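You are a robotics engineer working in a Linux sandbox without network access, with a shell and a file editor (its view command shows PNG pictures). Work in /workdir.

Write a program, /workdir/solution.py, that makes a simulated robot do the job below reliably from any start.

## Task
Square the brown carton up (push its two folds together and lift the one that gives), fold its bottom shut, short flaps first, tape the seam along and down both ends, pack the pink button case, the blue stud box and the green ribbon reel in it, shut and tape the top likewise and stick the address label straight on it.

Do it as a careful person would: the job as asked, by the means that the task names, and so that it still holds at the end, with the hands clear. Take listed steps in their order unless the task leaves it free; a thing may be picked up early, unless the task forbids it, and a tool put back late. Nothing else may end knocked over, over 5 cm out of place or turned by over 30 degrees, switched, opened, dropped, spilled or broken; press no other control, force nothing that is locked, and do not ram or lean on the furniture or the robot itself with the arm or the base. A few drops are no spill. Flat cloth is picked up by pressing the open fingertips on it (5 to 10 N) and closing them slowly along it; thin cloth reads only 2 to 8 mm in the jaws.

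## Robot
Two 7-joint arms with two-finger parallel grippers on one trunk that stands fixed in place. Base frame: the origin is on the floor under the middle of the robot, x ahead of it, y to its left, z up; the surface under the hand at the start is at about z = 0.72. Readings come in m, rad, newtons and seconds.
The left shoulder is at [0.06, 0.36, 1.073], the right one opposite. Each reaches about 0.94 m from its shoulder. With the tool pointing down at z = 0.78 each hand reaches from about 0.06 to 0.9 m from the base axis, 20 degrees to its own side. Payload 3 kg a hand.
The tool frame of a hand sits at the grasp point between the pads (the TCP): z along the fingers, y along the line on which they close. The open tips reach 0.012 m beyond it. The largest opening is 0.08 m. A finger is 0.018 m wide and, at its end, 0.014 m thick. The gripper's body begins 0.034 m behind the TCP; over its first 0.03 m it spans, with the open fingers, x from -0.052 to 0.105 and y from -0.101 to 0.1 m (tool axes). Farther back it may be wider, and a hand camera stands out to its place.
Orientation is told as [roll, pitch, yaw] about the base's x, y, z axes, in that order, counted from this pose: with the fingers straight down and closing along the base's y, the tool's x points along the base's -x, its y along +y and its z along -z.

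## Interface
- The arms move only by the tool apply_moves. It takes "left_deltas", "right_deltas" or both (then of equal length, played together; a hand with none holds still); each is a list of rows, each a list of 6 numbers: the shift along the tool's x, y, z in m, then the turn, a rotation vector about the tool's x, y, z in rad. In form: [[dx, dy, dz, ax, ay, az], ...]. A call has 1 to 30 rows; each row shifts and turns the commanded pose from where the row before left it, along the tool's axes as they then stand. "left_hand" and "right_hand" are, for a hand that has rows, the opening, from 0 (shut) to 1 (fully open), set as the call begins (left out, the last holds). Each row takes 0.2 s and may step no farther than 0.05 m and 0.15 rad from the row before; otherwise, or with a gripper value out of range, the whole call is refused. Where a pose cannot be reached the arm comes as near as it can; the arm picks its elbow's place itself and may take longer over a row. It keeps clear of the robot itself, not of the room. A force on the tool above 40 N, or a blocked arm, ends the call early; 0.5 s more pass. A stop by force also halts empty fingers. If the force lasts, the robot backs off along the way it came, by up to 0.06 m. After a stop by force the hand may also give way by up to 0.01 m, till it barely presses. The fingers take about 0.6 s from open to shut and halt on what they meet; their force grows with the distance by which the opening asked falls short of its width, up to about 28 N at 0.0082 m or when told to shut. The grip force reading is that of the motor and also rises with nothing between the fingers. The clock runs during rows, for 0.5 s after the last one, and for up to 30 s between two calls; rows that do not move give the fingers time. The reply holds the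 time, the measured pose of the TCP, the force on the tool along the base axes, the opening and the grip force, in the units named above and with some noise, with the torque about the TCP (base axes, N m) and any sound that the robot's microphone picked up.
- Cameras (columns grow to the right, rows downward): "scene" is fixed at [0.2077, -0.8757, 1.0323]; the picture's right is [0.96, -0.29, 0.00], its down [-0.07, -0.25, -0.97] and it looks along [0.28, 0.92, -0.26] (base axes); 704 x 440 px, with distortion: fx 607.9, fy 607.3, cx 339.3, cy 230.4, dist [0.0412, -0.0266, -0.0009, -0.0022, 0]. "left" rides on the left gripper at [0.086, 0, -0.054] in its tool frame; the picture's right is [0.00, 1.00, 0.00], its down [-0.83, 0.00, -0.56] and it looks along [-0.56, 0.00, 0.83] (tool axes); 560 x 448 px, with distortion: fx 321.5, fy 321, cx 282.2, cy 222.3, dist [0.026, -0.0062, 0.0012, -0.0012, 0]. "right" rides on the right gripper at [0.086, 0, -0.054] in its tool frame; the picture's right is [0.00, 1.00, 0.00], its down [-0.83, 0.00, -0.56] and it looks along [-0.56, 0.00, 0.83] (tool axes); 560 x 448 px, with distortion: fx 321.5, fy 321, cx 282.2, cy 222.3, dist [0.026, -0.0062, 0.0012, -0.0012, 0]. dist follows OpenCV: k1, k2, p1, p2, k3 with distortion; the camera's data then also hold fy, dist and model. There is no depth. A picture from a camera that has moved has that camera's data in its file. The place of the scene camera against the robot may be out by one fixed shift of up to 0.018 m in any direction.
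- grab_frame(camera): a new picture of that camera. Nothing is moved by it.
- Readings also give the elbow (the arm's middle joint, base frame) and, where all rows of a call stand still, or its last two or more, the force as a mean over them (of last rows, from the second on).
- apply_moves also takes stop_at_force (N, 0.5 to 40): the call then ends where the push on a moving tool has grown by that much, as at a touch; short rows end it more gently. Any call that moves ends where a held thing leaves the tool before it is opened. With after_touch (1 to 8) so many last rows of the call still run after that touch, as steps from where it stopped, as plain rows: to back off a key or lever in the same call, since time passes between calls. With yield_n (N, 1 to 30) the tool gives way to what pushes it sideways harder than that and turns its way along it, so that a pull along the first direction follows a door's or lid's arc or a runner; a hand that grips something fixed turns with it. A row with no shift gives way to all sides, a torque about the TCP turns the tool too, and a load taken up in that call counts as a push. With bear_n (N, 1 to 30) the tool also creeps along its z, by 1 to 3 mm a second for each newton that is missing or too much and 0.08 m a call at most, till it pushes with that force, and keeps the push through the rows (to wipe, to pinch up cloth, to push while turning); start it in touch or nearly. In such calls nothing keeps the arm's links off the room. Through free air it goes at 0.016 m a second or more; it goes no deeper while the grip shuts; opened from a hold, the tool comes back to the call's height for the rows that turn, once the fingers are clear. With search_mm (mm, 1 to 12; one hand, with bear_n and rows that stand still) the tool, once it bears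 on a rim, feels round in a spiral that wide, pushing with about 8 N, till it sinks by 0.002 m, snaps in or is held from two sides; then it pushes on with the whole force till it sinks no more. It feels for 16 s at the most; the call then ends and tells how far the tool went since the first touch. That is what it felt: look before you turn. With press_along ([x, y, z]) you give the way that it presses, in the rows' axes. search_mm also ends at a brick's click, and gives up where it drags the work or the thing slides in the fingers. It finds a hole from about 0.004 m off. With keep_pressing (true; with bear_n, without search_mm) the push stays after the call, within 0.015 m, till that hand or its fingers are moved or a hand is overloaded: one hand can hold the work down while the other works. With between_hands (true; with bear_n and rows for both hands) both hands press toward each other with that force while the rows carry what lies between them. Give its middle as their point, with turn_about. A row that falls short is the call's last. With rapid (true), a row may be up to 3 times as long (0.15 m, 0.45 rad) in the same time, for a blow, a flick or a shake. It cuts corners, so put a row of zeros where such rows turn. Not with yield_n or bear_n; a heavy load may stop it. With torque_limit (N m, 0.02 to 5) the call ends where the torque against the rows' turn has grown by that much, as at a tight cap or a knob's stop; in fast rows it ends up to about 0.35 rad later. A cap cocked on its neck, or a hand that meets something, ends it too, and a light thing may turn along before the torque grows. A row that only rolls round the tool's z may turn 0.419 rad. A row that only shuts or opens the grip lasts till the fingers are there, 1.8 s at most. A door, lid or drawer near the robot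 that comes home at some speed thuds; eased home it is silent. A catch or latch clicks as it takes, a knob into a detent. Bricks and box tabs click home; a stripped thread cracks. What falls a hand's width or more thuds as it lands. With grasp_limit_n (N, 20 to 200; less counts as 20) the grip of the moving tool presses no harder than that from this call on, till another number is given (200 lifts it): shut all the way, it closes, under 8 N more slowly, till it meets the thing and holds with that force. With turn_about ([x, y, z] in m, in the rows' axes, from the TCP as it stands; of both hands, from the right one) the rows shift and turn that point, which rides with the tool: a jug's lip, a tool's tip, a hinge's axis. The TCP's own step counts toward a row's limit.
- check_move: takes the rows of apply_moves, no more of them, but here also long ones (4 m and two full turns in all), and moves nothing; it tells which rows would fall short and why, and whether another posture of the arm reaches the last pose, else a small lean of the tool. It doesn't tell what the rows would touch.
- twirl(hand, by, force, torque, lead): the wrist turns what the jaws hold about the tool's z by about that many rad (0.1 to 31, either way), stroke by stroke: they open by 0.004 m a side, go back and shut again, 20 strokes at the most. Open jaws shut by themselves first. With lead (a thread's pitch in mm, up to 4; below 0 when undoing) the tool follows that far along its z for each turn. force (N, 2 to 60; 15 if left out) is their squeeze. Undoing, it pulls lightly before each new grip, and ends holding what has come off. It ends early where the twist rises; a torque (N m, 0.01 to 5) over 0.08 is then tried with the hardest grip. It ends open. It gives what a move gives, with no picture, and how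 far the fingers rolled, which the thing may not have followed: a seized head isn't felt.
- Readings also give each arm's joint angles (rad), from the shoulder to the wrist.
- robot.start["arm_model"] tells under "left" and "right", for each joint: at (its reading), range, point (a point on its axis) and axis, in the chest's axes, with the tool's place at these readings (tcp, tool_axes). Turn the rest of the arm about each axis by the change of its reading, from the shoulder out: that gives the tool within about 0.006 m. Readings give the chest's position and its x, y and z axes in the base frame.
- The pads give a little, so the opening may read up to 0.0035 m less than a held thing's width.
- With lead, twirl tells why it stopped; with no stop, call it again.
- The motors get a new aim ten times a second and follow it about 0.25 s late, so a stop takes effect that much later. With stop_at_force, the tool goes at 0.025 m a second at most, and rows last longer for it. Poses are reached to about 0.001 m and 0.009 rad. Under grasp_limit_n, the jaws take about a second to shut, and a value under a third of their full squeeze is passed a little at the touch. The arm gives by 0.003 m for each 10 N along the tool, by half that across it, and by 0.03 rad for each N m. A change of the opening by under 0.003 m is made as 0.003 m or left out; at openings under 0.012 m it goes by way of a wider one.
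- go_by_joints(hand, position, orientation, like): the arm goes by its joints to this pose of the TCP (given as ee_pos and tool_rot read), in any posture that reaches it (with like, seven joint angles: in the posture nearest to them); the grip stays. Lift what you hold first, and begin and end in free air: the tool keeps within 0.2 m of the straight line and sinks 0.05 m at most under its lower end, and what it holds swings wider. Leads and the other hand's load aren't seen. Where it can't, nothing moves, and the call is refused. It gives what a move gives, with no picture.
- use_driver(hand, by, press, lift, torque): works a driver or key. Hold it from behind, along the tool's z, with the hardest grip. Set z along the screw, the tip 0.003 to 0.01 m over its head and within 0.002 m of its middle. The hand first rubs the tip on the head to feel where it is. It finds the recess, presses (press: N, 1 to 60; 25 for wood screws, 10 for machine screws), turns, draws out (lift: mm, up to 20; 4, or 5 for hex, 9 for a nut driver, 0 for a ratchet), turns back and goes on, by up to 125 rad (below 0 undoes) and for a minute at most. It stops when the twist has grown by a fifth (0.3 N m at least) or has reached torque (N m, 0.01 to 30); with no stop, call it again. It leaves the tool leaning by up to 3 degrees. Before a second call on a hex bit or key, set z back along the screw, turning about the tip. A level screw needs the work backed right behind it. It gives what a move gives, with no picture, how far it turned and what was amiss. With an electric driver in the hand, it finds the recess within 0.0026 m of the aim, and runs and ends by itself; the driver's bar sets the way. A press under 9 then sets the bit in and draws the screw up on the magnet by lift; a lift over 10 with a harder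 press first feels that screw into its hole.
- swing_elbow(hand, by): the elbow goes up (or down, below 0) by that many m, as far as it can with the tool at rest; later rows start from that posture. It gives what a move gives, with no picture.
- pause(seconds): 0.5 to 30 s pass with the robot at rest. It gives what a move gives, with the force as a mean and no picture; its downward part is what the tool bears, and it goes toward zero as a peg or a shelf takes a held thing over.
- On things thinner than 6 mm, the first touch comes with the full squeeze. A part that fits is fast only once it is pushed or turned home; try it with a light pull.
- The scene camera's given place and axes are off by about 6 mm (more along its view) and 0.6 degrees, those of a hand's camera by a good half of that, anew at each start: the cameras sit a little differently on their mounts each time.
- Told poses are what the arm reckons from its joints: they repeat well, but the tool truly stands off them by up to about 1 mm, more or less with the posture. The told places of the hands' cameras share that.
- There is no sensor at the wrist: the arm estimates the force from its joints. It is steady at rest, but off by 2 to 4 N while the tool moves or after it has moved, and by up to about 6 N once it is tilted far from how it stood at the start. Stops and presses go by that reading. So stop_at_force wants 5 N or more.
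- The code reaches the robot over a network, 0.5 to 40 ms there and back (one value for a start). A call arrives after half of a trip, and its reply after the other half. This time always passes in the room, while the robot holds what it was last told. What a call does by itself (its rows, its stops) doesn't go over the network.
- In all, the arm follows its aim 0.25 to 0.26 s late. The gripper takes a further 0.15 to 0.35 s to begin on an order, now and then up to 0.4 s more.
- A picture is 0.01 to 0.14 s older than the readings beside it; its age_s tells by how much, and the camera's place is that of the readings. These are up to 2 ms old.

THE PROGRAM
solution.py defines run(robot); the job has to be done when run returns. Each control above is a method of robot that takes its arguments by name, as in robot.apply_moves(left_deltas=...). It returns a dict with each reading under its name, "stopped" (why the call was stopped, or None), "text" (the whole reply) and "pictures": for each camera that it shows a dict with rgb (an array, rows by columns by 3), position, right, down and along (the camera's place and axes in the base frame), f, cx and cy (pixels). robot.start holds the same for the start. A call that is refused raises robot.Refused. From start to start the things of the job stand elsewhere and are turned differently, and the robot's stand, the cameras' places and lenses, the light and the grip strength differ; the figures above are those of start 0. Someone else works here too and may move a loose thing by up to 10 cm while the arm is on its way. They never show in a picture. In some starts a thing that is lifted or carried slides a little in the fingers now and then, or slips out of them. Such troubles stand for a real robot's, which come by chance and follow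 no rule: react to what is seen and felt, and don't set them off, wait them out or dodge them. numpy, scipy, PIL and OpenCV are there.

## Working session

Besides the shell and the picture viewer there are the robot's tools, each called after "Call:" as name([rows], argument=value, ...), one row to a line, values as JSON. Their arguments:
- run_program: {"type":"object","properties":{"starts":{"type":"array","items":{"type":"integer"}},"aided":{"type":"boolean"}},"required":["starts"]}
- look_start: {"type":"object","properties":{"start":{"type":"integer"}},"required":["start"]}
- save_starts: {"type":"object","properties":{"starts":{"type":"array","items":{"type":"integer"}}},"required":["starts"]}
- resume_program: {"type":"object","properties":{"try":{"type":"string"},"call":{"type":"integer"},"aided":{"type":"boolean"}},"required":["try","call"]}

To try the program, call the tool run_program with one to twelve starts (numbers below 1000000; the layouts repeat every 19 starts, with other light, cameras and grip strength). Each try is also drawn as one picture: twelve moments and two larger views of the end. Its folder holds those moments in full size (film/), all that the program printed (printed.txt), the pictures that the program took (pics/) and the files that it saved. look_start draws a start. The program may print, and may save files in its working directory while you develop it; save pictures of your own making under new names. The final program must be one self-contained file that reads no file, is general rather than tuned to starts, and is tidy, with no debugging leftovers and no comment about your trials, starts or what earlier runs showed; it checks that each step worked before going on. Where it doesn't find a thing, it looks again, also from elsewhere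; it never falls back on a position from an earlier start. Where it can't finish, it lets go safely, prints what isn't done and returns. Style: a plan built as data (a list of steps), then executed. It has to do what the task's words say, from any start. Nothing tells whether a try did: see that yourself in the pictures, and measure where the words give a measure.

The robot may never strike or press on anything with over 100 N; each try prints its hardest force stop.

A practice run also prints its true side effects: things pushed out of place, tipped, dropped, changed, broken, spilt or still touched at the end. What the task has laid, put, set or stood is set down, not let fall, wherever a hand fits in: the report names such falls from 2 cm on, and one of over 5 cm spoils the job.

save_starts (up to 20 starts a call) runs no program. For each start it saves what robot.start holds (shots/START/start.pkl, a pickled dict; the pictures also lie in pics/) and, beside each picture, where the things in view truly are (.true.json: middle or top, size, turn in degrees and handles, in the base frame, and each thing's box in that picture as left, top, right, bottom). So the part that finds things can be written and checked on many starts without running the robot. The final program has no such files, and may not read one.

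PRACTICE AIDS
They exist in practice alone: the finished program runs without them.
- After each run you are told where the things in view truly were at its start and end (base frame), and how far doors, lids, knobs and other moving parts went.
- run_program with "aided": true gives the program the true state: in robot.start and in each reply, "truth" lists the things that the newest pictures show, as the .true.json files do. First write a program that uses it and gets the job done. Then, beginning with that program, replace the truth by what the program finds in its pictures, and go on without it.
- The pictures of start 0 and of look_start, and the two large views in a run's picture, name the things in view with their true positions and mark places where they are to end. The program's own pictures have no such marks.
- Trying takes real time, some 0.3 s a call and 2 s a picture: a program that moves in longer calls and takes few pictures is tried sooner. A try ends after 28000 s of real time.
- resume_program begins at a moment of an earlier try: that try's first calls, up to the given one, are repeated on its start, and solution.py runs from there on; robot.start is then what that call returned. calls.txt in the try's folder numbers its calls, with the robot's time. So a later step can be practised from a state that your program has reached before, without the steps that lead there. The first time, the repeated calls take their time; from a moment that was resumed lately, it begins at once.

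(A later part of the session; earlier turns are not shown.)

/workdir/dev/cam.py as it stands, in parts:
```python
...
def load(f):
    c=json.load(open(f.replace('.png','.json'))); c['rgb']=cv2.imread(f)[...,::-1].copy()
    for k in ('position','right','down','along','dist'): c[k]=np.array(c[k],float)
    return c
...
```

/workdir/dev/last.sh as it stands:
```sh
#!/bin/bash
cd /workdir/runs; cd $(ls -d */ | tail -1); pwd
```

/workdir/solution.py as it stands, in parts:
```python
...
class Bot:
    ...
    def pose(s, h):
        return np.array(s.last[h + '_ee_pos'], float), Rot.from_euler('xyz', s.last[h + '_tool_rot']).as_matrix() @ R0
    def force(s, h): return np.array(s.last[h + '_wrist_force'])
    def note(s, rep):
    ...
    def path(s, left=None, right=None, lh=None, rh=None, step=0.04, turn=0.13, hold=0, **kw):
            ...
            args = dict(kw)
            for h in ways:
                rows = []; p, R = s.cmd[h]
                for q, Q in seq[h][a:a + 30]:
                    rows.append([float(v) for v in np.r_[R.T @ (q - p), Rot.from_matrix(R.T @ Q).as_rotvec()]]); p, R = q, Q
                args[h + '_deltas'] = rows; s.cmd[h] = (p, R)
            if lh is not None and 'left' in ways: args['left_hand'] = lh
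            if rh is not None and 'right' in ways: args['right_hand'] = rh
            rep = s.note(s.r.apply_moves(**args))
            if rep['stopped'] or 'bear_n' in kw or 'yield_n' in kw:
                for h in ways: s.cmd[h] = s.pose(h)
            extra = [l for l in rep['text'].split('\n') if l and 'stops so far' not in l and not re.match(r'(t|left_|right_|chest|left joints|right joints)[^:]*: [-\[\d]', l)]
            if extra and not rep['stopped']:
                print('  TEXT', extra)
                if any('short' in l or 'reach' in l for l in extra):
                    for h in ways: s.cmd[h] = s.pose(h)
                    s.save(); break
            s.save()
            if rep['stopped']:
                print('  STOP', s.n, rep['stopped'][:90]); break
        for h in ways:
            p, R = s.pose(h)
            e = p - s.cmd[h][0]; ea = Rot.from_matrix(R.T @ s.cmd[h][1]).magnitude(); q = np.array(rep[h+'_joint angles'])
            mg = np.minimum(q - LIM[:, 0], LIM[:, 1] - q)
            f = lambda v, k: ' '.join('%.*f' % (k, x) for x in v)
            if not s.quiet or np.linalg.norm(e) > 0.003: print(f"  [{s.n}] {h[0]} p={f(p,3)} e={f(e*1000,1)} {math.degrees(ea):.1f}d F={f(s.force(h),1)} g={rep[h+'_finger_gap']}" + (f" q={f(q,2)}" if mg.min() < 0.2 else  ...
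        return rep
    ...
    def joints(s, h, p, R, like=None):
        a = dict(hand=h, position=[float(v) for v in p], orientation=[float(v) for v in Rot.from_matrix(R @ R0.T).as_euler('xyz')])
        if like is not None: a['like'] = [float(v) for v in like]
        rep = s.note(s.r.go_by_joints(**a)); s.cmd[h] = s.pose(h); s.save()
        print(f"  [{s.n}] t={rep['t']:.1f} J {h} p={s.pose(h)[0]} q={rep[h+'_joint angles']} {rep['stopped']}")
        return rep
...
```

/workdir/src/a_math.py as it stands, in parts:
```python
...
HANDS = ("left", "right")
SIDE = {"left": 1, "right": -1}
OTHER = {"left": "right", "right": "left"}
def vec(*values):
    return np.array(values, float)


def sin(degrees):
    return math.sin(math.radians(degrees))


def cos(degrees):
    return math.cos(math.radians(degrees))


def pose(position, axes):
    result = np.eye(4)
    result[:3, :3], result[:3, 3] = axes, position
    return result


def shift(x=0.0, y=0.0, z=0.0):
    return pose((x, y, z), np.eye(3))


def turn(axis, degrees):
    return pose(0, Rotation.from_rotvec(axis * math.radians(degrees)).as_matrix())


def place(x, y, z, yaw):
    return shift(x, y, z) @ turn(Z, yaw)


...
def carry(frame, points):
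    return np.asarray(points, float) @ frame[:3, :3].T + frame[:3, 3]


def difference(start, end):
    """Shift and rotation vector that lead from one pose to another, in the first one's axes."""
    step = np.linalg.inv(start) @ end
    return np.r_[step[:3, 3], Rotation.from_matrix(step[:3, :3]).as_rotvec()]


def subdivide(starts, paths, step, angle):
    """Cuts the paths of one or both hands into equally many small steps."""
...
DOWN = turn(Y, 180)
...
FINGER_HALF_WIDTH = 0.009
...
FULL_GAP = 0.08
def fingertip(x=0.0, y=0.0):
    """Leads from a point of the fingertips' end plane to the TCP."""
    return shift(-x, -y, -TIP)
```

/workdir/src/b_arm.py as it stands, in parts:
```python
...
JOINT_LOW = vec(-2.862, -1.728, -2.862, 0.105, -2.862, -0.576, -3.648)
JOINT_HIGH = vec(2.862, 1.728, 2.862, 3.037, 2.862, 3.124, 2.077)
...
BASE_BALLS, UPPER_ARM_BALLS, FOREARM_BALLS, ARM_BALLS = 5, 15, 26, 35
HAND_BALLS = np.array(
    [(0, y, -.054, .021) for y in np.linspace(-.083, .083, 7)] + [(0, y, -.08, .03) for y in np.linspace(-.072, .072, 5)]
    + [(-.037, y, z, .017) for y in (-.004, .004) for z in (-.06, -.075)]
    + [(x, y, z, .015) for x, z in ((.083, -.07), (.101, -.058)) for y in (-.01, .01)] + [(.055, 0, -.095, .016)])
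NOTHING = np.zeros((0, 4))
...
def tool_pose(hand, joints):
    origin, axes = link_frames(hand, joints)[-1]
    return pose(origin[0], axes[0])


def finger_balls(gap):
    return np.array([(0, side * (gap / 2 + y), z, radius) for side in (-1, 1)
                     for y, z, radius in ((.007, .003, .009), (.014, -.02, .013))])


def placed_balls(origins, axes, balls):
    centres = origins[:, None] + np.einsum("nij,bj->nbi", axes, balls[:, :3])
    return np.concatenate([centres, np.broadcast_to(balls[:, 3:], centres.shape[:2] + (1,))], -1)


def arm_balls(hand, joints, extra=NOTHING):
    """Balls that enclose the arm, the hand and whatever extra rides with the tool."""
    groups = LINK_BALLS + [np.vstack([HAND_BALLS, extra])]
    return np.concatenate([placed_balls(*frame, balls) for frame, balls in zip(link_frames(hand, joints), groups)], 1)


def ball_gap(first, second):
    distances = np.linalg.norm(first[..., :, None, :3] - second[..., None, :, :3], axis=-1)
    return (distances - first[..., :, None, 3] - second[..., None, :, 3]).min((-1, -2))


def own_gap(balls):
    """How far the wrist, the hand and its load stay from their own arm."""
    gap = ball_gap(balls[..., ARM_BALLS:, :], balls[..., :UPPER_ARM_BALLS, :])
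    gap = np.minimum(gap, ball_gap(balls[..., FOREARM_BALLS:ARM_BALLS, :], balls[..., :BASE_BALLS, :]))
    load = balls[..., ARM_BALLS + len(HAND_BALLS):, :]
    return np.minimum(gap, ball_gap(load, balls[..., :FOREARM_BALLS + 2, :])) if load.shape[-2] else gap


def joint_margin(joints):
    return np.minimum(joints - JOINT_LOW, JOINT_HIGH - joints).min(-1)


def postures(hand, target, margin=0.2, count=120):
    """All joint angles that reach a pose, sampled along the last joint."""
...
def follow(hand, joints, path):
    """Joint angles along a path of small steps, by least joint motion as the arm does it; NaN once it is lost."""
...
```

```bash
cd /workdir/src; cat > c_rig.py <<'EOF'


# ---------------------------------------------------------------- obstacles and motion

class Trouble(Exception):
    """A step did not go as it should."""


Box = namedtuple("Box", "frame half")
ROOMY = 0.04
TRAVEL_GAP = 0.012


def box_gap(balls, boxes):
    """Least distance of each set of balls from the boxes."""
    gap = np.full(balls.shape[:-2], 1.0)
    for frame, half in boxes:
        beyond = np.abs((balls[..., :3] - frame[:3, 3]) @ frame[:3, :3]) - half
        distance = np.linalg.norm(np.maximum(beyond, 0), axis=-1) + np.minimum(beyond.max(-1), 0)
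        gap = np.minimum(gap, (distance - balls[..., 3]).min(-1, initial=1.0))
    return gap


class Rig:
    """The robot, with what is known of the room around it."""

    def __init__(self, robot):
        self.robot = robot
        self.reading = dict(robot.start)
        self.aim = {hand: self.measured(hand) for hand in HANDS}
        self.load = {hand: NOTHING for hand in HANDS}
        self.obstacles = {"stand": [Box(shift(-0.1, 0, 0.54), vec(0.27, 0.6, 0.2))]}
        self.sounds = []
        self.random = np.random.default_rng(0)

    def call(self, control, **arguments):
        try:
            reply = getattr(self.robot, control)(**arguments)
        except self.robot.Refused as refusal:
            raise Trouble(f"the robot refused {control}: {refusal}") from refusal
        self.reading.update(reply)
        self.sounds += [sound.strip() for sound in str(reply.get("heard", "")).split(",") if sound]
        return reply

    def measured(self, hand):
        axes = Rotation.from_euler("xyz", self.reading[hand + "_tool_rot"]).as_matrix()
        return pose(self.reading[hand + "_ee_pos"], axes) @ DOWN

    def joints(self, hand):
        return vec(*self.reading[hand + "_joint angles"])

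    def force(self, hand):
        return vec(*self.reading[hand + "_wrist_force"])

    def gap(self, hand):
        return self.reading[hand + "_finger_gap"]

    def wait(self, seconds):
        self.call("pause", seconds=seconds)

    def move(self, paths, gap=None, step=0.035, angle=0.12, settle=0, **options):
        """Plays tool paths, {hand: [pose, ...]}; returns whether stop_at_force ended them."""
        steps = subdivide(self.aim, paths, step, angle)
        steps = {hand: poses + poses[-1:] * settle for hand, poses in steps.items()}
        for first in range(0, max(map(len, steps.values())), 30):
            for hand, poses in steps.items():
                part = [self.aim[hand]] + poses[first:first + 30]
                options[hand + "_deltas"] = [difference(a, b).tolist() for a, b in zip(part, part[1:])]
                if gap is not None:
                    options[hand + "_hand"] = gap / FULL_GAP
            reply = self.call("apply_moves", **options)
            if reply["stopped"] or "out of reach" in reply["text"]:
                self.aim = {hand: self.measured(hand) for hand in HANDS}
                if reply["stopped"] and "stop_at_force" in options:
                    return True
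                raise Trouble(reply["stopped"] or "a pose was out of reach")
            self.aim.update({hand: poses[first:first + 30][-1] for hand, poses in steps.items()})
        return False

    def set_gap(self, hands, gap, **options):
        self.move({hand: [self.aim[hand]] for hand in hands}, gap=gap, settle=4, **options)

    def boxes(self, without=()):
        return [box for name, boxes in self.obstacles.items() if name not in without for box in boxes]

    def balls(self, hand, joints=None, gap=None):
        fingers = finger_balls(self.gap(hand) if gap is None else gap)
        return arm_balls(hand, self.joints(hand) if joints is None else joints, np.vstack([fingers, self.load[hand]]))

    def room_gap(self, balls, work=()):
        """Distance of arm balls from the room. Fingers and load may touch the table, the whole hand the work."""
        body, fingers = ARM_BALLS, ARM_BALLS + len(HAND_BALLS)
        return np.minimum.reduce([box_gap(balls[..., BASE_BALLS:body, :], self.boxes()),
                                  box_gap(balls[..., body:fingers, :], self.boxes(work)),
                                  box_gap(balls[..., fingers:, :], self.boxes((*work, "table") if work else ()))])

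    def hand_gap(self, paths, gap, work=()):
        """Distance of the hands alone from the room along their paths: a quick test before the arms are planned."""
        least = 1.0
        for hand, path in paths.items():
            poses = np.array(subdivide({hand: path[0]}, {hand: path}, 0.02, 0.15)[hand])
            extra = np.vstack([finger_balls(gap), self.load[hand]])
            for balls, without in ((HAND_BALLS, work), (extra, (*work, "table"))):
                least = min(least, box_gap(placed_balls(poses[:, :3, 3], poses[:, :3, :3], balls), self.boxes(without)).min())
        return least

    def rate(self, paths, gap, work=(), keep=False):
        """Best postures to begin the paths in, and the clearance they leave. With keep, the present ones are rated."""
        starts = {hand: self.aim[hand] if keep else path[0] for hand, path in paths.items()}
        steps = subdivide(starts, paths, 0.02, 0.1)
        ranked = []
        for hand in paths:
            first = self.joints(hand)[None] if keep else postures(hand, starts[hand])
            first = first[::max(1, len(first) // 24)]
            joints = follow(hand, first, steps[hand]) if len(first) else np.zeros((0, 1, 7))
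            margin = joint_margin(joints).min(1)
            usable = margin > (-0.05 if keep else 0.03)
            if not usable.any():
                return -1.0, None
            first, joints, margin = first[usable], joints[usable], margin[usable]
            balls = self.balls(hand, joints.reshape(-1, 7), gap).reshape(*joints.shape[:2], -1, 4)
            room = np.minimum(self.room_gap(balls, work), own_gap(balls)).min(1)
            if len(paths) == 1:
                room = np.minimum(room, ball_gap(balls, self.balls(OTHER[hand])[0]).min(1))
            ease = 0.03 * np.minimum(margin, 0.4) - 0.001 * np.abs(first - self.joints(hand)).sum(1)
            order = np.argsort(-(np.minimum(room, ROOMY) + ease))[:8 if len(paths) == 2 else 1]
            ranked.append([(room[k], ease[k], {hand: first[k]}, balls[k]) for k in order])
        choices = ranked[0]
        if len(paths) == 2:
            choices = [(min(a[0], b[0], ball_gap(a[3], b[3]).min()), a[1] + b[1], {**a[2], **b[2]})
                       for a in ranked[0] for b in ranked[1]]
        best = max(choices, key=lambda choice: min(choice[0], ROOMY) + choice[1])
        return best[0], best[2]

    def leg_is_clear(self, hand, start, end):
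        parts = np.linspace(0, 1, int(np.abs(end - start).max() / 0.05) + 3)
        balls = self.balls(hand, start + parts[:, None] * (end - start))
        room = np.minimum.reduce([self.room_gap(balls), own_gap(balls), ball_gap(balls, self.balls(OTHER[hand])[0])])
        away = np.minimum(parts, 1 - parts) * np.abs(end - start).max()
        return np.all(room >= np.minimum(ROOMY, min(TRAVEL_GAP, room[0], room[-1]) - 0.002 + 0.05 * away))

    def route(self, hand, goal):
        """Joint angles to pass on a clear way to the goal, or None."""
        start = self.joints(hand)
        if self.leg_is_clear(hand, start, goal):
            return [goal]
        spread = np.linspace(0.15, 1.0, 240)[:, None] * self.random.normal(size=(240, 7))
        vias = start + self.random.uniform(size=(240, 1)) * (goal - start) + spread
        vias = vias[joint_margin(vias) > 0.2]
        vias = vias[self.room_gap(self.balls(hand, vias)) > ROOMY]
        reached, leading = [], []
        for via in vias:
            if self.leg_is_clear(hand, start, via):
                if self.leg_is_clear(hand, via, goal):
                    return [via, goal]
                reached.append(via)
            elif self.leg_is_clear(hand, via, goal):
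                leading.append(via)
        return next(([a, b, goal] for a in reached[:12] for b in leading[:12] if self.leg_is_clear(hand, a, b)), None)

    def travel(self, hand, goal):
        """Goes by the joints, in legs short enough to stay on the checked way; returns whether there was one."""
        route = self.route(hand, goal)
        for end in route or ():
            start = self.joints(hand)
            legs = math.ceil(np.abs(end - start).max() / 1.0)
            for part in np.arange(1, legs + 1) / legs:
                joints = np.clip(start + part * (end - start), JOINT_LOW + 0.2, JOINT_HIGH - 0.2)
                target = tool_pose(hand, joints)
                reply = self.call("go_by_joints", hand=hand, position=target[:3, 3].tolist(), like=joints.tolist(),
                                  orientation=Rotation.from_matrix((target @ DOWN)[:3, :3]).as_euler("xyz").tolist())
                if reply["stopped"]:
                    self.aim = {each: self.measured(each) for each in HANDS}
                    raise Trouble(reply["stopped"])
                self.aim[hand] = target
        return route is not None

    def park(self, hand):
        rest = postures(hand, shift(0.42, 0.42 * SIDE[hand], 1.12) @ DOWN)
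        if not self.travel(hand, rest[np.argmin(np.abs(rest[:, [2, 4]]).sum(1))]):
            raise Trouble(f"the {hand} arm finds no way back")

    def take_postures(self, goals):
        for order in (list(goals), list(goals)[::-1]):
            if all(self.travel(hand, goals[hand]) for hand in order):
                return
        for hand in goals:
            self.park(hand)
        if not all(self.travel(hand, goal) for hand, goal in goals.items()):
            raise Trouble("the arms find no way to their places")

    def prepare(self, options, gap, work=(), least=0.0, tries=8):
        """Of (choice, paths) options, picks the roomiest, brings the hands to its first poses and returns the choice."""
        quick = [min(self.hand_gap(paths, gap, work), ROOMY / 2) for _, paths in options]
        best = (least, None, None)
        for index in np.argsort(-np.round(quick, 3), kind="stable")[:tries]:
            room, goals = self.rate(options[index][1], gap, work)
            if room > best[0]:
                best = (room, goals, options[index][0])
            if best[0] >= quick[index] - 0.002 and best[1]:
                break
        if best[1] is None:
            raise Trouble("there is no room for the hands")
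        self.take_postures(best[1])
        return best[2]
EOF
cat > dev_log.py <<'EOF'


# ======================= development harness
import pickle, glob, re, time, builtins
np.set_printoptions(precision=4, suppress=True, linewidth=160)
_LOG = open("log.txt", "w")
def print(*a):
    _LOG.write(" ".join(str(x) for x in a) + "\n"); _LOG.flush()
def fm(v, k=3): return ' '.join('%.*f' % (k, x) for x in np.ravel(v))
class Dev:
    n = 0; loud = False; truth = {}; reps = {}; aims = {}
_call, _move, _rate, _travel = Rig.call, Rig.move, Rig.rate, Rig.travel
def call(self, control, **a):
    Dev.aims[Dev.n] = dict(self.aim)
    rep = _call(self, control, **a); Dev.n += 1
    for t in rep.get('truth', []) or []: Dev.truth[t['name']] = t
    Dev.reps[Dev.n] = {k: v for k, v in self.reading.items() if k not in ('pictures', 'arm_model', 'text')}
    Dev.reps[Dev.n]['control'] = control
    extra = [l for l in rep['text'].split('\n') if l and 'so far' not in l and not re.match(r'(t|left_|right_|chest|left joints|right joints|truth)[^:]*: [-\[\d]', l)]
    if rep.get('stopped') and 'stop_at_force' not in a: print('  STOP', Dev.n, rep['stopped'][:100])
    elif control == 'apply_moves' and extra and (Dev.loud or not all(l.startswith('heard: rip') or l.startswith('stopped') for l in extra)): print('  TEXT', Dev.n, [l[:150] for l in extra])
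    return rep
def move(self, paths, **k):
    r = _move(self, paths, **k)
    if Dev.loud:
        for h in paths:
            print(f"  [{Dev.n}] {h[0]} p={fm(self.measured(h)[:3,3])} e={fm((self.measured(h)-self.aim[h])[:3,3]*1000,1)} F={fm(self.force(h),1)} g={self.gap(h)}" + (f" q={fm(self.joints(h),2)}" if joint_margin(self.joints(h)) < 0.1 else ''))
    return r
def rate(self, paths, *a, **k):
    r = _rate(self, paths, *a, **k)
    if Dev.loud: print('  rate %.3f' % r[0], r[1] and {h[0]: fm(q, 2) for h, q in r[1].items()})
    return r
def travel(self, hand, goal):
    r = _travel(self, hand, goal); d = np.abs(self.joints(hand) - goal).max()
    if not r or d > 0.05 or Dev.loud: print('  travel', Dev.n, hand, r, 'off %.2f' % d, 't=%.0f' % self.reading['t'])
    return r
Rig.call, Rig.move, Rig.rate, Rig.travel = call, move, rate, travel
def dump(rig):
    Dev.aims[Dev.n] = dict(rig.aim); pickle.dump(Dev.aims, open('aims.pkl', 'wb')); pickle.dump(Dev.reps, open('reps.pkl', 'wb'))
def restore(rig, run_no, n):
    d = glob.glob('/workdir/runs/%03d_*' % run_no)[0]; Dev.n = n
    try:
        Dev.aims = {k: v for k, v in pickle.load(open(d + '/aims.pkl', 'rb')).items() if k <= n}; rig.aim = dict(Dev.aims[n])
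    except FileNotFoundError: pass
def show(rig, tag, *cams):
    Dev.truth = {}
    for c in cams or ('scene',): rig.call('grab_frame', camera=c)
    t = Dev.truth.get('brown carton', {})
    a = ' '.join('%s=%.0f' % (''.join(w[0] for w in n[13:].replace(' flap', '').split()), v['now']) for n, v in sorted(Dev.truth.items()) if n.startswith('brown') and 'now' in v)
    print('*', Dev.n, tag, a, t.get('centre'), t.get('yaw'), t.get('tilt'))
def guarded(f):
    def run(robot):
        rig = Rig(robot)
        try: f(rig)
        except Trouble as e: print('TROUBLE', Dev.n, e)
        finally: dump(rig)
    return run
def truth_room(rig, L, gun=None, **things):
    rig.obstacles['table'] = [Box(shift(L[0] - 0.2, L[1] - 0.6, 0.62), vec(0.29, 1.01, 0.1))]
    rig.obstacles['leaflet'] = [Box(shift(L[0], L[1], 0.853) @ turn(Y, 36) @ shift(0.02), vec(0.022, 0.21, 0.165))]
    rig.obstacles['clutter'] = [Box(shift(L[0] - 0.1, L[1] - 0.8, 0.72), vec(0.18, 0.43, 0.115))]
    size = dict(pink=(.04, .026, .015), blue=(.0425, .025, .016), reel=(.028, .028, .014), feeder=(.06, .075, .0375))
    for n, (x, y, a) in things.items(): rig.obstacles[n] = [Box(place(x, y, 0.72 + size[n][2], a), vec(*size[n]))]
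    if gun is not None:
        G = place(gun[0], gun[1], 0.749, gun[2]) @ shift(0.1415, -0.0505)
        rig.obstacles['gun'] = [Box(G @ shift(-0.106, 0.06) @ turn(Z, a), vec(0.05, 0.0225, 0.029)) for a in (0, 45, 90, 135)] + [Box(G @ shift(-0.03, 0.015), vec(0.045, 0.028, 0.029)), Box(G @ shift(-0.23, 0.033), vec(0.066, 0.012, 0.016))]
        return G
EOF
cat > x1.py <<'EOF'
def palm(wall, lean, depth=0.0):
    """wall: z into the wall, x along it toward the side to which the wrist leans"""
    return wall @ shift(FINGER_HALF_WIDTH * (1 - cos(lean)), 0, depth - FINGER_HALF_WIDTH * sin(lean)) @ turn(Y, -lean) @ fingertip()
def palms(carton, point, alpha, depth, lean=12):
    return {h: palm(carton @ shift(point[0], SIDE[h] * 0.1085, point[1]) @ turn(Y, alpha - 90) @ turn(X, 90 * SIDE[h]), lean, depth) for h in HANDS}
def series(L): return {h: [x[h] for x in L] for h in L[0]}
@guarded
def run(rig):
    restore(rig, 49, 197); Dev.loud = True
    old = pickle.load(open('/workdir/runs/049_start8/cmds.pkl', 'rb'))[197]; rig.aim = {h: pose(*old[h]) for h in HANDS}
    G = truth_room(rig, (0.743, -0.11), (0.467, -0.401, 3), pink=(0.301, 0.167, 93), blue=(0.436, 0.146, -21), reel=(0.577, -0.101, 0), feeder=(0.578, 0.195, -110))
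    C = place(0.4295, -0.0995, 0.72, 3.8); rig.obstacles['carton'] = [Box(C @ shift(z=0.085), vec(0.075, 0.11, 0.085))]
    gun = rig.obstacles.pop('gun'); grip = shift(-0.182, 0.033) @ DOWN
    B = np.array([(0, 0, z, .015) for z in (-.015, .015)] + [(-.04, .02, 0, .034), (-.106, .06, 0, .058)] + [(x, .033, 0, .019) for x in np.arange(-.18, -.29, -.026)])
    rig.load['right'] = np.c_[carry(np.linalg.inv(grip), B[:, :3]), B[:, 3]]
    rig.move({'right': [shift(0, -0.03, 0) @ rig.aim['right'], shift(0, -0.04, 0.03) @ rig.aim['right']]}, step=0.01)
    rig.move({'left': [shift(0, 0.02, 0.08) @ rig.aim['left']]}, step=0.02); rig.park('left')
    path = [shift(z=0.14) @ G @ grip, G @ grip]
    rig.prepare([(0, {'right': path})], 0.022, ('table',))
    rig.move({'right': [shift(z=0.01) @ path[1]]}, step=0.02); rig.move({'right': [path[1]]}, step=0.004, settle=1); rig.set_gap(['right'], 0.05)
    rig.load['right'] = NOTHING; rig.obstacles['gun'] = gun; rig.move({'right': [path[0]]})
    # first quarter turn: carton frame at the middle of its body (0.147 x 0.169)
    def at(x, ph, lift):
        return place(x, -0.0995, 0.72 + lift + 0.0845 * abs(cos(ph)) + 0.0735 * abs(sin(ph)), 3.8) @ turn(Y, ph)
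    opts = []
    for x1 in (0.42, 0.46):
      for a0 in (-65, -55, -45):
        pt = (-0.04, 0.045)
        L = [palms(at(0.4295, 0, 0.1), pt, a0, -0.03), palms(at(0.4295, 0, 0), pt, a0, -0.02), palms(at(0.4295, 0, 0), pt, a0, 0.005)] + [palms(at(0.4295 + (x1 - 0.4295) * ph / 90, ph, 0.01), pt, a0, 0.005) for ph in range(0, 91, 10)] + [palms(at(x1, 90, 0), pt, a0, 0.005), palms(at(x1, 90, 0), pt, a0, -0.02), palms(at(x1, 90, 0.12), pt, a0, -0.02)]
        opts.append((L, series(L))); print(x1, a0, rig.hand_gap(series(L), 0.03, ('carton',)))
    L = rig.prepare(opts, 0.03, ('carton',))
    rig.move(series(L[:2]), gap=0.03, step=0.02); rig.move(series(L[2:3]), step=0.004, settle=1); show(rig, 'squeezed', 'left', 'scene')
    rig.move(series(L[3:-3]), step=0.01, angle=0.07); show(rig, 'turned', 'left', 'scene')
    rig.move(series(L[-3:-1]), step=0.004); rig.move(series(L[-1:])); show(rig, 'free', 'left', 'right', 'scene')
EOF
cat > mk.sh <<'EOF'
cd /workdir/src; cat a_math.py b_arm.py c_rig.py dev_log.py "$@" > ../solution.py; python3 -m py_compile ../solution.py
EOF
cat > lg.sh <<'EOF'
cd /workdir; cat $(bash dev/last.sh)/log.txt
EOF
bash mk.sh x1.py
```

```text
(no output)
```

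Call:
resume_program(try="049_start8", call=197, aided=true)

```text
start 8: the program crashed; ended at 470 s after 0 calls; force stops 0; side effects: carton back bottom is still touched; carton front bottom is still touched; tape gun is still touched; picture: runs/052_start8/film.png
truly, at the start (base frame, m): brown carton middle [0.363, -0.041, 0.722], turned -88.0 degrees; pink button case middle [0.306, 0.15, 0.735], turned 86.0 degrees; brown carton inside top [0.321, -0.042, 0.793], turned -88.0 degrees; blue stud box middle [0.434, 0.137, 0.736], turned -11.0 degrees; green ribbon reel middle [0.577, -0.101, 0.734], turned -7.0 degrees; address label middle [0.553, 0.198, 0.795], turned -106.0 degrees; label feeder middle [0.578, 0.191, 0.757], turned -106.0 degrees; brown carton back top flap middle [0.452, -0.177, 0.731], turned to 0.0 degrees (shut 90.0, open 0.0); leaflet middle [0.743, -0.11, 0.853], turned -90.0 degrees; brown carton back wall middle [0.368, -0.181, 0.731], turned to 178.0 degrees (shut 90.0, open 0.0); brown carton front top flap middle [0.447, -0.038, 0.722], turned to 0.0 degrees (shut 90.0, open 0.0); brown carton left top flap middle [0.441, -0.003, 0.728], turned to 0.0 degrees (shut 90.0, open 0.0); red tape gun middle [0.467, -0.401, 0.749], turned 3.0 degrees; brown carton left wall middle [0.362, -0.006, 0.728], turned to 2.0 degrees (shut 90.0, open 0.0); brown carton back bottom flap middle [0.285, -0.184, 0.731], turned to 0.0 degrees (shut 90.0, open 0.0); brown carton front bottom flap middle [0.279, -0.044, 0.722], turned to 0.0 degrees (shut 90.0, open 0.0)
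truly, at the end (base frame, m): brown carton middle [0.357, -0.102, 0.839], turned -86.0 degrees; pink button case middle [0.301, 0.167, 0.735], turned 93.0 degrees; brown carton inside top [0.429, -0.097, 0.881], turned -86.0 degrees; blue stud box middle [0.436, 0.146, 0.736], turned -21.0 degrees; green ribbon reel middle [0.577, -0.101, 0.734], turned -7.0 degrees; address label middle [0.553, 0.206, 0.795], turned -110.0 degrees; brown carton left bottom flap middle [0.423, -0.029, 0.879], turned to 95.9 degrees (shut 90.0, open 0.0); brown carton left wall middle [0.422, 0.007, 0.839], turned to 87.3 degrees (shut 90.0, open 0.0); red tape gun middle [0.439, -0.259, 0.98], turned 93.0 degrees; brown carton front bottom flap middle [0.393, -0.099, 0.887], turned to 90.5 degrees (shut 90.0, open 0.0); brown carton back bottom flap middle [0.465, -0.101, 0.887], turned to 90.5 degrees (shut 90.0, open 0.0); brown carton back wall middle [0.501, -0.099, 0.839], turned to 92.7 degrees (shut 90.0, open 0.0); brown carton left top flap middle [0.422, 0.007, 0.759], turned to -0.0 degrees (shut 90.0, open 0.0); brown carton right bottom flap middle [0.435, -0.171, 0.879], turned to 97.4 degrees (shut 90.0, open 0.0); brown carton front top flap middle [0.358, -0.102, 0.755], turned to 1.3 degrees (shut 90.0, open 0.0); brown carton back top flap middle [0.5, -0.099, 0.755], turned to 1.1 degrees (shut 90.0, open 0.0)
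truly, parts that move: brown carton back top flap turns from 90 (shut) to 0 (open) degrees: 0 at the start, 0 to 1.1 on the way, 1.1 at the end; brown carton back wall turns from 90 (shut) to 0 (open) degrees: 178 at the start, 92.7 to 178 on the way, 92.7 at the end; brown carton front top flap turns from 90 (shut) to 0 (open) degrees: 0 at the start, 0 to 1.3 on the way, 1.3 at the end; brown carton left top flap turns from 90 (shut) to 0 (open) degrees: 0 at the start, 0 to 0 on the way, -0 at the end; brown carton left wall turns from 90 (shut) to 0 (open) degrees: 2 at the start, 2 to 87.3 on the way, 87.3 at the end; brown carton back bottom flap turns from 90 (shut) to 0 (open) degrees: 0 at the start, 0 to 90.5 on the way, 90.5 at the end; brown carton front bottom flap turns from 90 (shut) to 0 (open) degrees: 0 at the start, 0 to 90.5 on the way, 90.5 at the end; brown carton left bottom flap turns from 90 (shut) to 0 (open) degrees: 95.9 at the start, 95.9 to 95.9 on the way, 95.9 at the end
Traceback (most recent call last):
  File "solution.py", line 492, in run
    try: f(rig)
         ~^^^^^
  File "solution.py", line 515, in run
    old = pickle.load(open('/workdir/runs/049_start8/cmds.pkl', 'rb'))[197]; rig.aim = {h: pose(*old[h]) for h in HANDS}
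          ~~~~~~~~~~~~~~~~~~~~~~~~~~~~~~~~~~~~~~~~~~~~~~~~~~~~~~~~~~~~^^^^^
KeyError: 197
```

```bash
bash /workdir/src/lg.sh
```

```text
(no output)
```

```bash
cd /workdir/src; sed -i "s/'rb'))\[197\]/'rb'))[196]/" x1.py; bash mk.sh x1.py
```

```text
(no output)
```

Call:
resume_program(try="049_start8", call=197, aided=true)

```text
start 8: the program ran to its end; ended at 488 s after 11 calls; force stops 0; side effects: none; picture: runs/053_start8/film.png
truly, at the start (base frame, m): brown carton middle [0.363, -0.041, 0.722], turned -88.0 degrees; pink button case middle [0.306, 0.15, 0.735], turned 86.0 degrees; brown carton inside top [0.321, -0.042, 0.793], turned -88.0 degrees; blue stud box middle [0.434, 0.137, 0.736], turned -11.0 degrees; green ribbon reel middle [0.577, -0.101, 0.734], turned -7.0 degrees; address label middle [0.553, 0.198, 0.795], turned -106.0 degrees; label feeder middle [0.578, 0.191, 0.757], turned -106.0 degrees; brown carton back top flap middle [0.452, -0.177, 0.731], turned to 0.0 degrees (shut 90.0, open 0.0); leaflet middle [0.743, -0.11, 0.853], turned -90.0 degrees; brown carton back wall middle [0.368, -0.181, 0.731], turned to 178.0 degrees (shut 90.0, open 0.0); brown carton front top flap middle [0.447, -0.038, 0.722], turned to 0.0 degrees (shut 90.0, open 0.0); brown carton left top flap middle [0.441, -0.003, 0.728], turned to 0.0 degrees (shut 90.0, open 0.0); red tape gun middle [0.467, -0.401, 0.749], turned 3.0 degrees; brown carton left wall middle [0.362, -0.006, 0.728], turned to 2.0 degrees (shut 90.0, open 0.0); brown carton back bottom flap middle [0.285, -0.184, 0.731], turned to 0.0 degrees (shut 90.0, open 0.0); brown carton front bottom flap middle [0.279, -0.044, 0.722], turned to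 0.0 degrees (shut 90.0, open 0.0)
truly, at the end (base frame, m): brown carton middle [0.357, -0.101, 0.839], turned -86.0 degrees; pink button case middle [0.301, 0.167, 0.735], turned 93.0 degrees; brown carton inside top [0.428, -0.096, 0.881], turned -86.0 degrees; blue stud box middle [0.436, 0.146, 0.736], turned -21.0 degrees; green ribbon reel middle [0.577, -0.101, 0.734], turned -7.0 degrees; address label middle [0.553, 0.206, 0.795], turned -110.0 degrees; red tape gun middle [0.468, -0.401, 0.749], turned 3.0 degrees; rubber pad middle [0.412, -0.522, 0.724], turned -90.0 degrees; blue thread cone middle [0.502, -0.56, 0.774], turned -90.0 degrees; red thread cone middle [0.582, -0.518, 0.774], turned -90.0 degrees; brown carton right wall middle [0.436, -0.206, 0.839], turned to 87.3 degrees (shut 90.0, open 0.0); rubber pad middle [0.337, -0.57, 0.724], turned -90.0 degrees; brown carton right bottom flap middle [0.435, -0.171, 0.879], turned to 97.4 degrees (shut 90.0, open 0.0); rubber pad middle [0.417, -0.61, 0.724], turned -90.0 degrees; brown carton right top flap middle [0.436, -0.206, 0.759], turned to -0.0 degrees (shut 90.0, open 0.0); yellow thread cone middle [0.582, -0.603, 0.774], turned -90.0 degrees
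truly, parts that move: brown carton back top flap turns from 90 (shut) to 0 (open) degrees: 0 at the start, 0 to 1.1 on the way, 0.8 at the end; brown carton back wall turns from 90 (shut) to 0 (open) degrees: 178 at the start, 92.7 to 178 on the way, 92.7 at the end; brown carton front top flap turns from 90 (shut) to 0 (open) degrees: 0 at the start, 0 to 1.5 on the way, 1.5 at the end; brown carton left top flap turns from 90 (shut) to 0 (open) degrees: 0 at the start, 0 to 0 on the way, -0 at the end; brown carton left wall turns from 90 (shut) to 0 (open) degrees: 2 at the start, 2 to 87.3 on the way, 87.3 at the end; brown carton back bottom flap turns from 90 (shut) to 0 (open) degrees: 0 at the start, 0 to 90.5 on the way, 90.5 at the end; brown carton front bottom flap turns from 90 (shut) to 0 (open) degrees: 0 at the start, 0 to 90.5 on the way, 90.5 at the end; brown carton left bottom flap turns from 90 (shut) to 0 (open) degrees: 95.9 at the start, 95.9 to 95.9 on the way, 95.9 at the end
```

```bash
bash /workdir/src/lg.sh
```

```text
  [198] r p=0.441 -0.334 1.036 e=-0.2 0.7 -0.6 F=2.8 8.8 -2.1 g=0.0222
  [199] l p=0.423 0.004 0.978 e=-0.4 0.5 -0.4 F=1.7 -3.3 -0.9 g=0.08
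  travel 201 left True off 0.01 t=477
  rate 0.002 {'r': '-1.95 1.23 1.64 2.69 -1.36 1.29 0.67'}
  travel 204 right True off 0.01 t=481
  [205] r p=0.427 -0.420 0.759 e=0.0 0.4 -0.4 F=0.6 -1.0 -3.0 g=0.0218
  [206] r p=0.427 -0.421 0.750 e=0.0 -0.0 0.7 F=-0.2 -0.7 -0.2 g=0.0218
  [207] r p=0.428 -0.421 0.749 e=0.3 -0.1 -0.4 F=0.3 -0.8 1.1 g=0.0499
  [208] r p=0.427 -0.421 0.888 e=-0.5 -0.3 -0.6 F=0.3 -0.5 -0.9 g=0.0499
0.42 -65 0.003335530762981896
0.42 -55 -0.003803970478162933
0.42 -45 -0.005030084178296101
0.46 -65 -0.0032843252620656065
0.46 -55 -0.014137351990166986
0.46 -45 -0.018672841933302094
  rate -0.003 {'l': '-1.16 0.78 1.52 2.76 2.10 0.66 -1.30', 'r': '-1.83 0.40 1.50 2.79 1.19 1.19 -0.72'}
  rate -0.006 {'l': '-1.17 0.92 1.50 2.74 2.11 0.55 -1.39', 'r': '-1.83 0.40 1.50 2.79 1.19 1.19 -0.72'}
  rate -0.007 {'l': '-1.17 0.88 1.53 2.73 2.10 0.53 -1.17', 'r': '-1.85 0.34 1.54 2.79 1.20 1.23 -0.54'}
  rate -0.013 {'l': '-1.17 0.93 1.55 2.72 2.08 0.45 -0.99', 'r': '-1.87 0.27 1.58 2.78 1.21 1.27 -0.36'}
  rate -0.014 {'l': '1.97 -0.94 -1.62 2.72 2.11 0.48 -1.21', 'r': '-1.85 0.34 1.54 2.79 1.20 1.23 -0.54'}
  rate -0.019 {'l': '-1.17 0.93 1.55 2.72 2.08 0.45 -0.99', 'r': '-1.87 0.27 1.58 2.78 1.21 1.27 -0.36'}
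TROUBLE 208 there is no room for the hands
```

```bash
cd /workdir/src; python3 - <<'EOF'
s=open('dev_log.py').read()
s=s.replace("[Box(shift(L[0] - 0.1, L[1] - 0.8, 0.72), vec(0.18, 0.43, 0.115))]","[Box(shift(L[0] + x, L[1] + y, 0.72), vec(0.022, 0.022, 0.11)) for x, y in ((-0.161, -0.408), (-0.241, -0.45), (-0.161, -0.493))]")
open('dev_log.py','w').write(s)
s=open('x1.py').read()
open('x0.py','w').write(s[:s.index('@guarded')])
EOF
cat > x2.py <<'EOF'
@guarded
def run(rig):
    restore(rig, 53, 208); Dev.loud = True
    G = truth_room(rig, (0.743, -0.11), (0.467, -0.401, 3), pink=(0.301, 0.167, 93), blue=(0.436, 0.146, -21), reel=(0.577, -0.101, 0), feeder=(0.578, 0.195, -110))
    C = place(0.4295, -0.0995, 0.72, 3.8); rig.obstacles['carton'] = [Box(C @ shift(z=0.085), vec(0.075, 0.11, 0.085))]
    def at(x, ph, lift):
        return place(x, -0.0995, 0.72 + lift + 0.0845 * abs(cos(ph)) + 0.0735 * abs(sin(ph)), 3.8) @ turn(Y, ph)
    opts = []
    for x1 in (0.42,):
      for a0 in (-65, -75, -85):
        pt = (-0.05, 0.056)
        L = [palms(at(0.4295, 0, 0.1), pt, a0, -0.03), palms(at(0.4295, 0, 0), pt, a0, -0.02), palms(at(0.4295, 0, 0), pt, a0, 0.005)] + [palms(at(0.4295 + (x1 - 0.4295) * ph / 90, ph, 0.012), pt, a0, 0.005) for ph in range(0, 91, 10)] + [palms(at(x1, 90, 0), pt, a0, 0.005), palms(at(x1, 90, 0), pt, a0, -0.02), palms(at(x1, 90, 0.12), pt, a0, -0.02)]
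        opts.append((L, series(L))); print(x1, a0, rig.hand_gap(series(L), 0.01, ('carton',)))
    L = rig.prepare(opts, 0.01, ('carton',))
    rig.move(series(L[:2]), gap=0.014, step=0.02); rig.move(series(L[2:3]), step=0.004, settle=1); show(rig, 'squeezed', 'left', 'scene')
    rig.move(series(L[3:-3]), step=0.01, angle=0.07); show(rig, 'turned', 'left', 'scene')
    rig.move(series(L[-3:-1]), step=0.004); rig.move(series(L[-1:])); show(rig, 'free', 'left', 'right', 'scene')
    rig.obstacles['carton'] = [Box(at(0.42, 90, 0), vec(0.075, 0.11, 0.086))]
    rig.park('right'); rig.park('left')
    opts = []
    for az in (-30, -15, 0):
      for cam in (90, -90):
        def grip(c, back=0.0, az=az, cam=cam): return {'left': c @ shift(-0.0717, 0, -0.0845 + 0.012) @ turn(X, -az) @ turn(Z, cam) @ shift(z=-back)}
        c0 = at(0.42, 90, 0)
        L = [grip(shift(z=0.03) @ c0, 0.07), grip(c0, 0.04), grip(c0)] + [grip(at(0.42 + 0.01 * (ph - 90) / 90, ph, 0.02)) for ph in range(90, 181, 10)] + [grip(at(0.43, 180, 0)), grip(at(0.43, 180, 0), 0.06)]
        opts.append((L, series(L))); print(az, cam, rig.hand_gap(series(L), 0.03, ('carton',)), rig.rate(series(L), 0.03, ('carton',))[0])
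    L = rig.prepare(opts, 0.03, ('carton',))
    rig.move(series(L[:2]), gap=0.03); show(rig, 'before', 'left'); rig.move(series(L[2:3]), step=0.01); rig.set_gap(['left'], 0.0); show(rig, 'pinched', 'left', 'scene')
    rig.move(series(L[3:8]), step=0.012, angle=0.07); show(rig, 'half', 'left', 'scene')
    rig.move(series(L[8:-2]), step=0.012, angle=0.07); show(rig, 'turned', 'left', 'scene')
    rig.move(series(L[-2:-1]), step=0.004, settle=1); show(rig, 'down', 'left', 'scene'); rig.set_gap(['left'], 0.03); rig.move(series(L[-1:])); show(rig, 'free', 'left', 'scene')
EOF
bash mk.sh x0.py x2.py
```

```text
(no output)
```

Call:
resume_program(try="053_start8", call=208, aided=true)

```text
start 8: the program ran to its end; ended at 548 s after 45 calls; force stops 0; side effects: none; picture: runs/054_start8/film.png
truly, at the start (base frame, m): brown carton middle [0.363, -0.041, 0.722], turned -88.0 degrees; pink button case middle [0.306, 0.15, 0.735], turned 86.0 degrees; brown carton inside top [0.321, -0.042, 0.793], turned -88.0 degrees; blue stud box middle [0.434, 0.137, 0.736], turned -11.0 degrees; green ribbon reel middle [0.577, -0.101, 0.734], turned -7.0 degrees; address label middle [0.553, 0.198, 0.795], turned -106.0 degrees; label feeder middle [0.578, 0.191, 0.757], turned -106.0 degrees; brown carton back top flap middle [0.452, -0.177, 0.731], turned to 0.0 degrees (shut 90.0, open 0.0); leaflet middle [0.743, -0.11, 0.853], turned -90.0 degrees; brown carton back wall middle [0.368, -0.181, 0.731], turned to 178.0 degrees (shut 90.0, open 0.0); brown carton front top flap middle [0.447, -0.038, 0.722], turned to 0.0 degrees (shut 90.0, open 0.0); brown carton left top flap middle [0.441, -0.003, 0.728], turned to 0.0 degrees (shut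 90.0, open 0.0); red tape gun middle [0.467, -0.401, 0.749], turned 3.0 degrees; brown carton left wall middle [0.362, -0.006, 0.728], turned to 2.0 degrees (shut 90.0, open 0.0); brown carton back bottom flap middle [0.285, -0.184, 0.731], turned to 0.0 degrees (shut 90.0, open 0.0); brown carton front bottom flap middle [0.279, -0.044, 0.722], turned to 0.0 degrees (shut 90.0, open 0.0)
truly, at the end (base frame, m): brown carton middle [0.501, -0.1, 0.77], turned -86.0 degrees; pink button case middle [0.301, 0.167, 0.735], turned 93.0 degrees; brown carton inside top [0.43, -0.105, 0.728], turned -86.0 degrees; blue stud box middle [0.436, 0.146, 0.736], turned -21.0 degrees; green ribbon reel middle [0.577, -0.101, 0.734], turned -7.0 degrees; address label middle [0.553, 0.206, 0.795], turned -110.0 degrees; brown carton front top flap middle [0.501, -0.1, 0.854], turned to -0.1 degrees (shut 90.0, open 0.0); brown carton left top flap middle [0.423, -0.002, 0.85], turned to 0.3 degrees (shut 90.0, open 0.0); brown carton back top flap middle [0.359, -0.116, 0.854], turned to 0.9 degrees (shut 90.0, open 0.0); brown carton right top flap middle [0.437, -0.215, 0.85], turned to -0.0 degrees (shut 90.0, open 0.0); brown carton left wall middle [0.423, -0.002, 0.77], turned to 87.3 degrees (shut 90.0, open 0.0); brown carton front bottom flap middle [0.466, -0.103, 0.722], turned to 90.3 degrees (shut 90.0, open 0.0); brown carton left bottom flap middle [0.427, -0.037, 0.728], turned to 93.4 degrees (shut 90.0, open 0.0); brown carton back wall middle [0.359, -0.116, 0.77], turned to 92.7 degrees (shut 90.0, open 0.0); brown carton right wall middle [0.437, -0.215, 0.77], turned to 87.3 degrees (shut 90.0, open 0.0); brown carton back bottom flap middle [0.394,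 -0.114, 0.722], turned to 90.3 degrees (shut 90.0, open 0.0)
truly, parts that move: brown carton back top flap turns from 90 (shut) to 0 (open) degrees: 0 at the start, 0 to 1.1 on the way, 0.9 at the end; brown carton back wall turns from 90 (shut) to 0 (open) degrees: 178 at the start, 92.7 to 178 on the way, 92.7 at the end; brown carton front top flap turns from 90 (shut) to 0 (open) degrees: 0 at the start, -1.4 to 1.5 on the way, -0.1 at the end; brown carton left top flap turns from 90 (shut) to 0 (open) degrees: 0 at the start, 0 to 0.3 on the way, 0.3 at the end; brown carton left wall turns from 90 (shut) to 0 (open) degrees: 2 at the start, 2 to 87.3 on the way, 87.3 at the end; brown carton back bottom flap turns from 90 (shut) to 0 (open) degrees: 0 at the start, 0 to 90.5 on the way, 90.3 at the end; brown carton front bottom flap turns from 90 (shut) to 0 (open) degrees: 0 at the start, 0 to 90.5 on the way, 90.3 at the end; brown carton left bottom flap turns from 90 (shut) to 0 (open) degrees: 95.9 at the start, 93.4 to 95.9 on the way, 93.4 at the end
```

```bash
bash /workdir/src/lg.sh
```

```text
0.42 -65 0.009407567825034782
0.42 -75 0.017964864083410456
0.42 -85 0.013781462727730974
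  rate 0.017 {'l': '1.93 -0.83 -1.59 2.79 2.14 0.66 -1.52', 'r': '-1.95 0.38 1.59 2.83 1.21 1.25 -0.90'}
  travel 211 left True off 0.07 t=494
  travel 214 right True off 0.04 t=499
  [215] l p=0.368 0.039 0.861 e=0.1 0.3 -0.7 F=2.3 -4.5 0.7 g=0.0144
  [215] r p=0.386 -0.245 0.862 e=-0.2 0.1 0.5 F=2.4 2.2 4.8 g=0.014
  [216] l p=0.370 0.019 0.861 e=0.5 5.2 0.2 F=3.1 11.7 3.6 g=0.014
  [216] r p=0.387 -0.225 0.861 e=1.9 -5.5 0.2 F=2.6 -12.3 4.8 g=0.014
* 218 squeezed bb=90 bt=1 bw=93 fb=90 ft=1 lb=96 lt=-0 lw=87 [0.358, -0.104, 0.839] -86.0 90
  [219] l p=0.469 0.027 0.857 e=0.6 5.7 -1.6 F=2.2 9.4 0.6 g=0.0144
  [219] r p=0.485 -0.218 0.858 e=1.2 -5.3 -0.6 F=3.1 -8.5 3.0 g=0.014
* 221 turned bb=90 bw=93 fb=90 ft=1 lb=95 lt=-0 lw=87 [0.454, -0.097, 0.877] -86.0 180
  [222] l p=0.467 0.046 0.846 e=0.0 0.1 0.2 F=2.6 -3.1 0.8 g=0.0144
  [222] r p=0.486 -0.237 0.847 e=-0.1 0.2 1.0 F=3.4 2.8 2.5 g=0.014
  [223] l p=0.467 0.046 0.966 e=0.0 0.4 -0.4 F=3.2 -2.3 -1.5 g=0.0144
  [223] r p=0.486 -0.237 0.967 e=0.2 0.1 0.9 F=2.6 1.7 0.8 g=0.014
* 226 free fb=90 ft=1 lt=-0 lw=87 rt=-0 rw=87 [0.454, -0.097, 0.865] -86.0 180
  travel 228 right True off 0.01 t=519
  travel 231 left True off 0.01 t=525
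  rate 0.041 {'l': '0.47 0.53 0.88 2.66 -2.38 1.77 1.21'}
-30 90 0.04119999999999978 0.041199949725944304
  rate 0.037 {'l': '0.32 0.63 0.99 2.68 -2.47 1.85 -2.02'}
-30 -90 0.0412 0.03703160802359479
  rate 0.041 {'l': '1.40 0.42 0.12 2.45 -1.83 1.55 1.30'}
-15 90 0.04119999999999978 0.04119997783725403
  rate 0.041 {'l': '0.44 0.80 1.03 2.50 -2.22 2.06 -2.06'}
-15 -90 0.0412 0.041199683162012266
  rate 0.041 {'l': '0.55 0.96 1.04 2.26 -2.04 2.24 1.07'}
0 90 0.0412 0.0411998755808005
  rate 0.041 {'l': '0.56 0.94 1.02 2.26 -2.02 2.23 -2.06'}
0 -90 0.0412 0.04087949983102532
  rate 0.041 {'l': '0.47 0.53 0.88 2.66 -2.38 1.77 1.21'}
  travel 234 left True off 0.03 t=531
  [235] l p=0.312 -0.087 0.866 e=0.0 0.0 0.5 F=1.7 -6.8 2.1 g=0.0304
* 236 before bb=90 bt=1 bw=93 fb=90 ft=1 rb=96 rt=-0 rw=87 [0.454, -0.097, 0.865] -86.0 180
  [237] l p=0.348 -0.104 0.865 e=0.1 0.2 -0.5 F=2.4 -5.1 2.4 g=0.0304
  [238] l p=0.348 -0.104 0.865 e=0.1 0.2 -0.3 F=2.5 -5.3 3.5 g=0.0031
* 240 pinched bb=90 bt=1 bw=93 fb=90 ft=0 lb=95 lt=0 lw=87 rb=96 rt=-0 rw=87 [0.46, -0.101, 0.865] -86.0 180
  [241] l p=0.415 -0.100 0.952 e=0.1 0.6 -0.1 F=0.0 -3.9 1.1 g=0.0031
* 243 half bb=90 bt=1 bw=93 fb=90 ft=0 lb=94 lt=0 lw=87 rb=95 rt=-0 rw=87 [0.5, -0.099, 0.879] -86.0 140
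  [244] l p=0.501 -0.095 0.897 e=-0.1 -0.4 0.5 F=1.5 -3.6 -1.8 g=0.0031
* 246 turned bb=90 bt=1 bw=93 fb=90 ft=-1 lt=0 lw=87 rb=95 rt=-0 rw=87 [0.503, -0.1, 0.785] -86.0 92
  [247] l p=0.502 -0.095 0.882 e=0.7 -0.3 5.4 F=0.0 -0.1 10.6 g=0.0031
* 249 down bb=90 bt=1 bw=93 fb=90 ft=0 lt=0 lw=87 rb=95 rt=-0 rw=87 [0.501, -0.1, 0.77] -86.0 90
  [250] l p=0.502 -0.095 0.883 e=0.6 -0.4 5.6 F=0.1 -1.9 0.0 g=0.03
  [251] l p=0.499 -0.065 0.928 e=-0.3 -0.1 -0.9 F=0.9 -1.8 -0.6 g=0.03
* 253 free bb=90 bt=1 bw=93 fb=90 ft=-0 lt=0 lw=87 rb=95 rt=-0 rw=87 [0.501, -0.1, 0.77] -86.0 90
```

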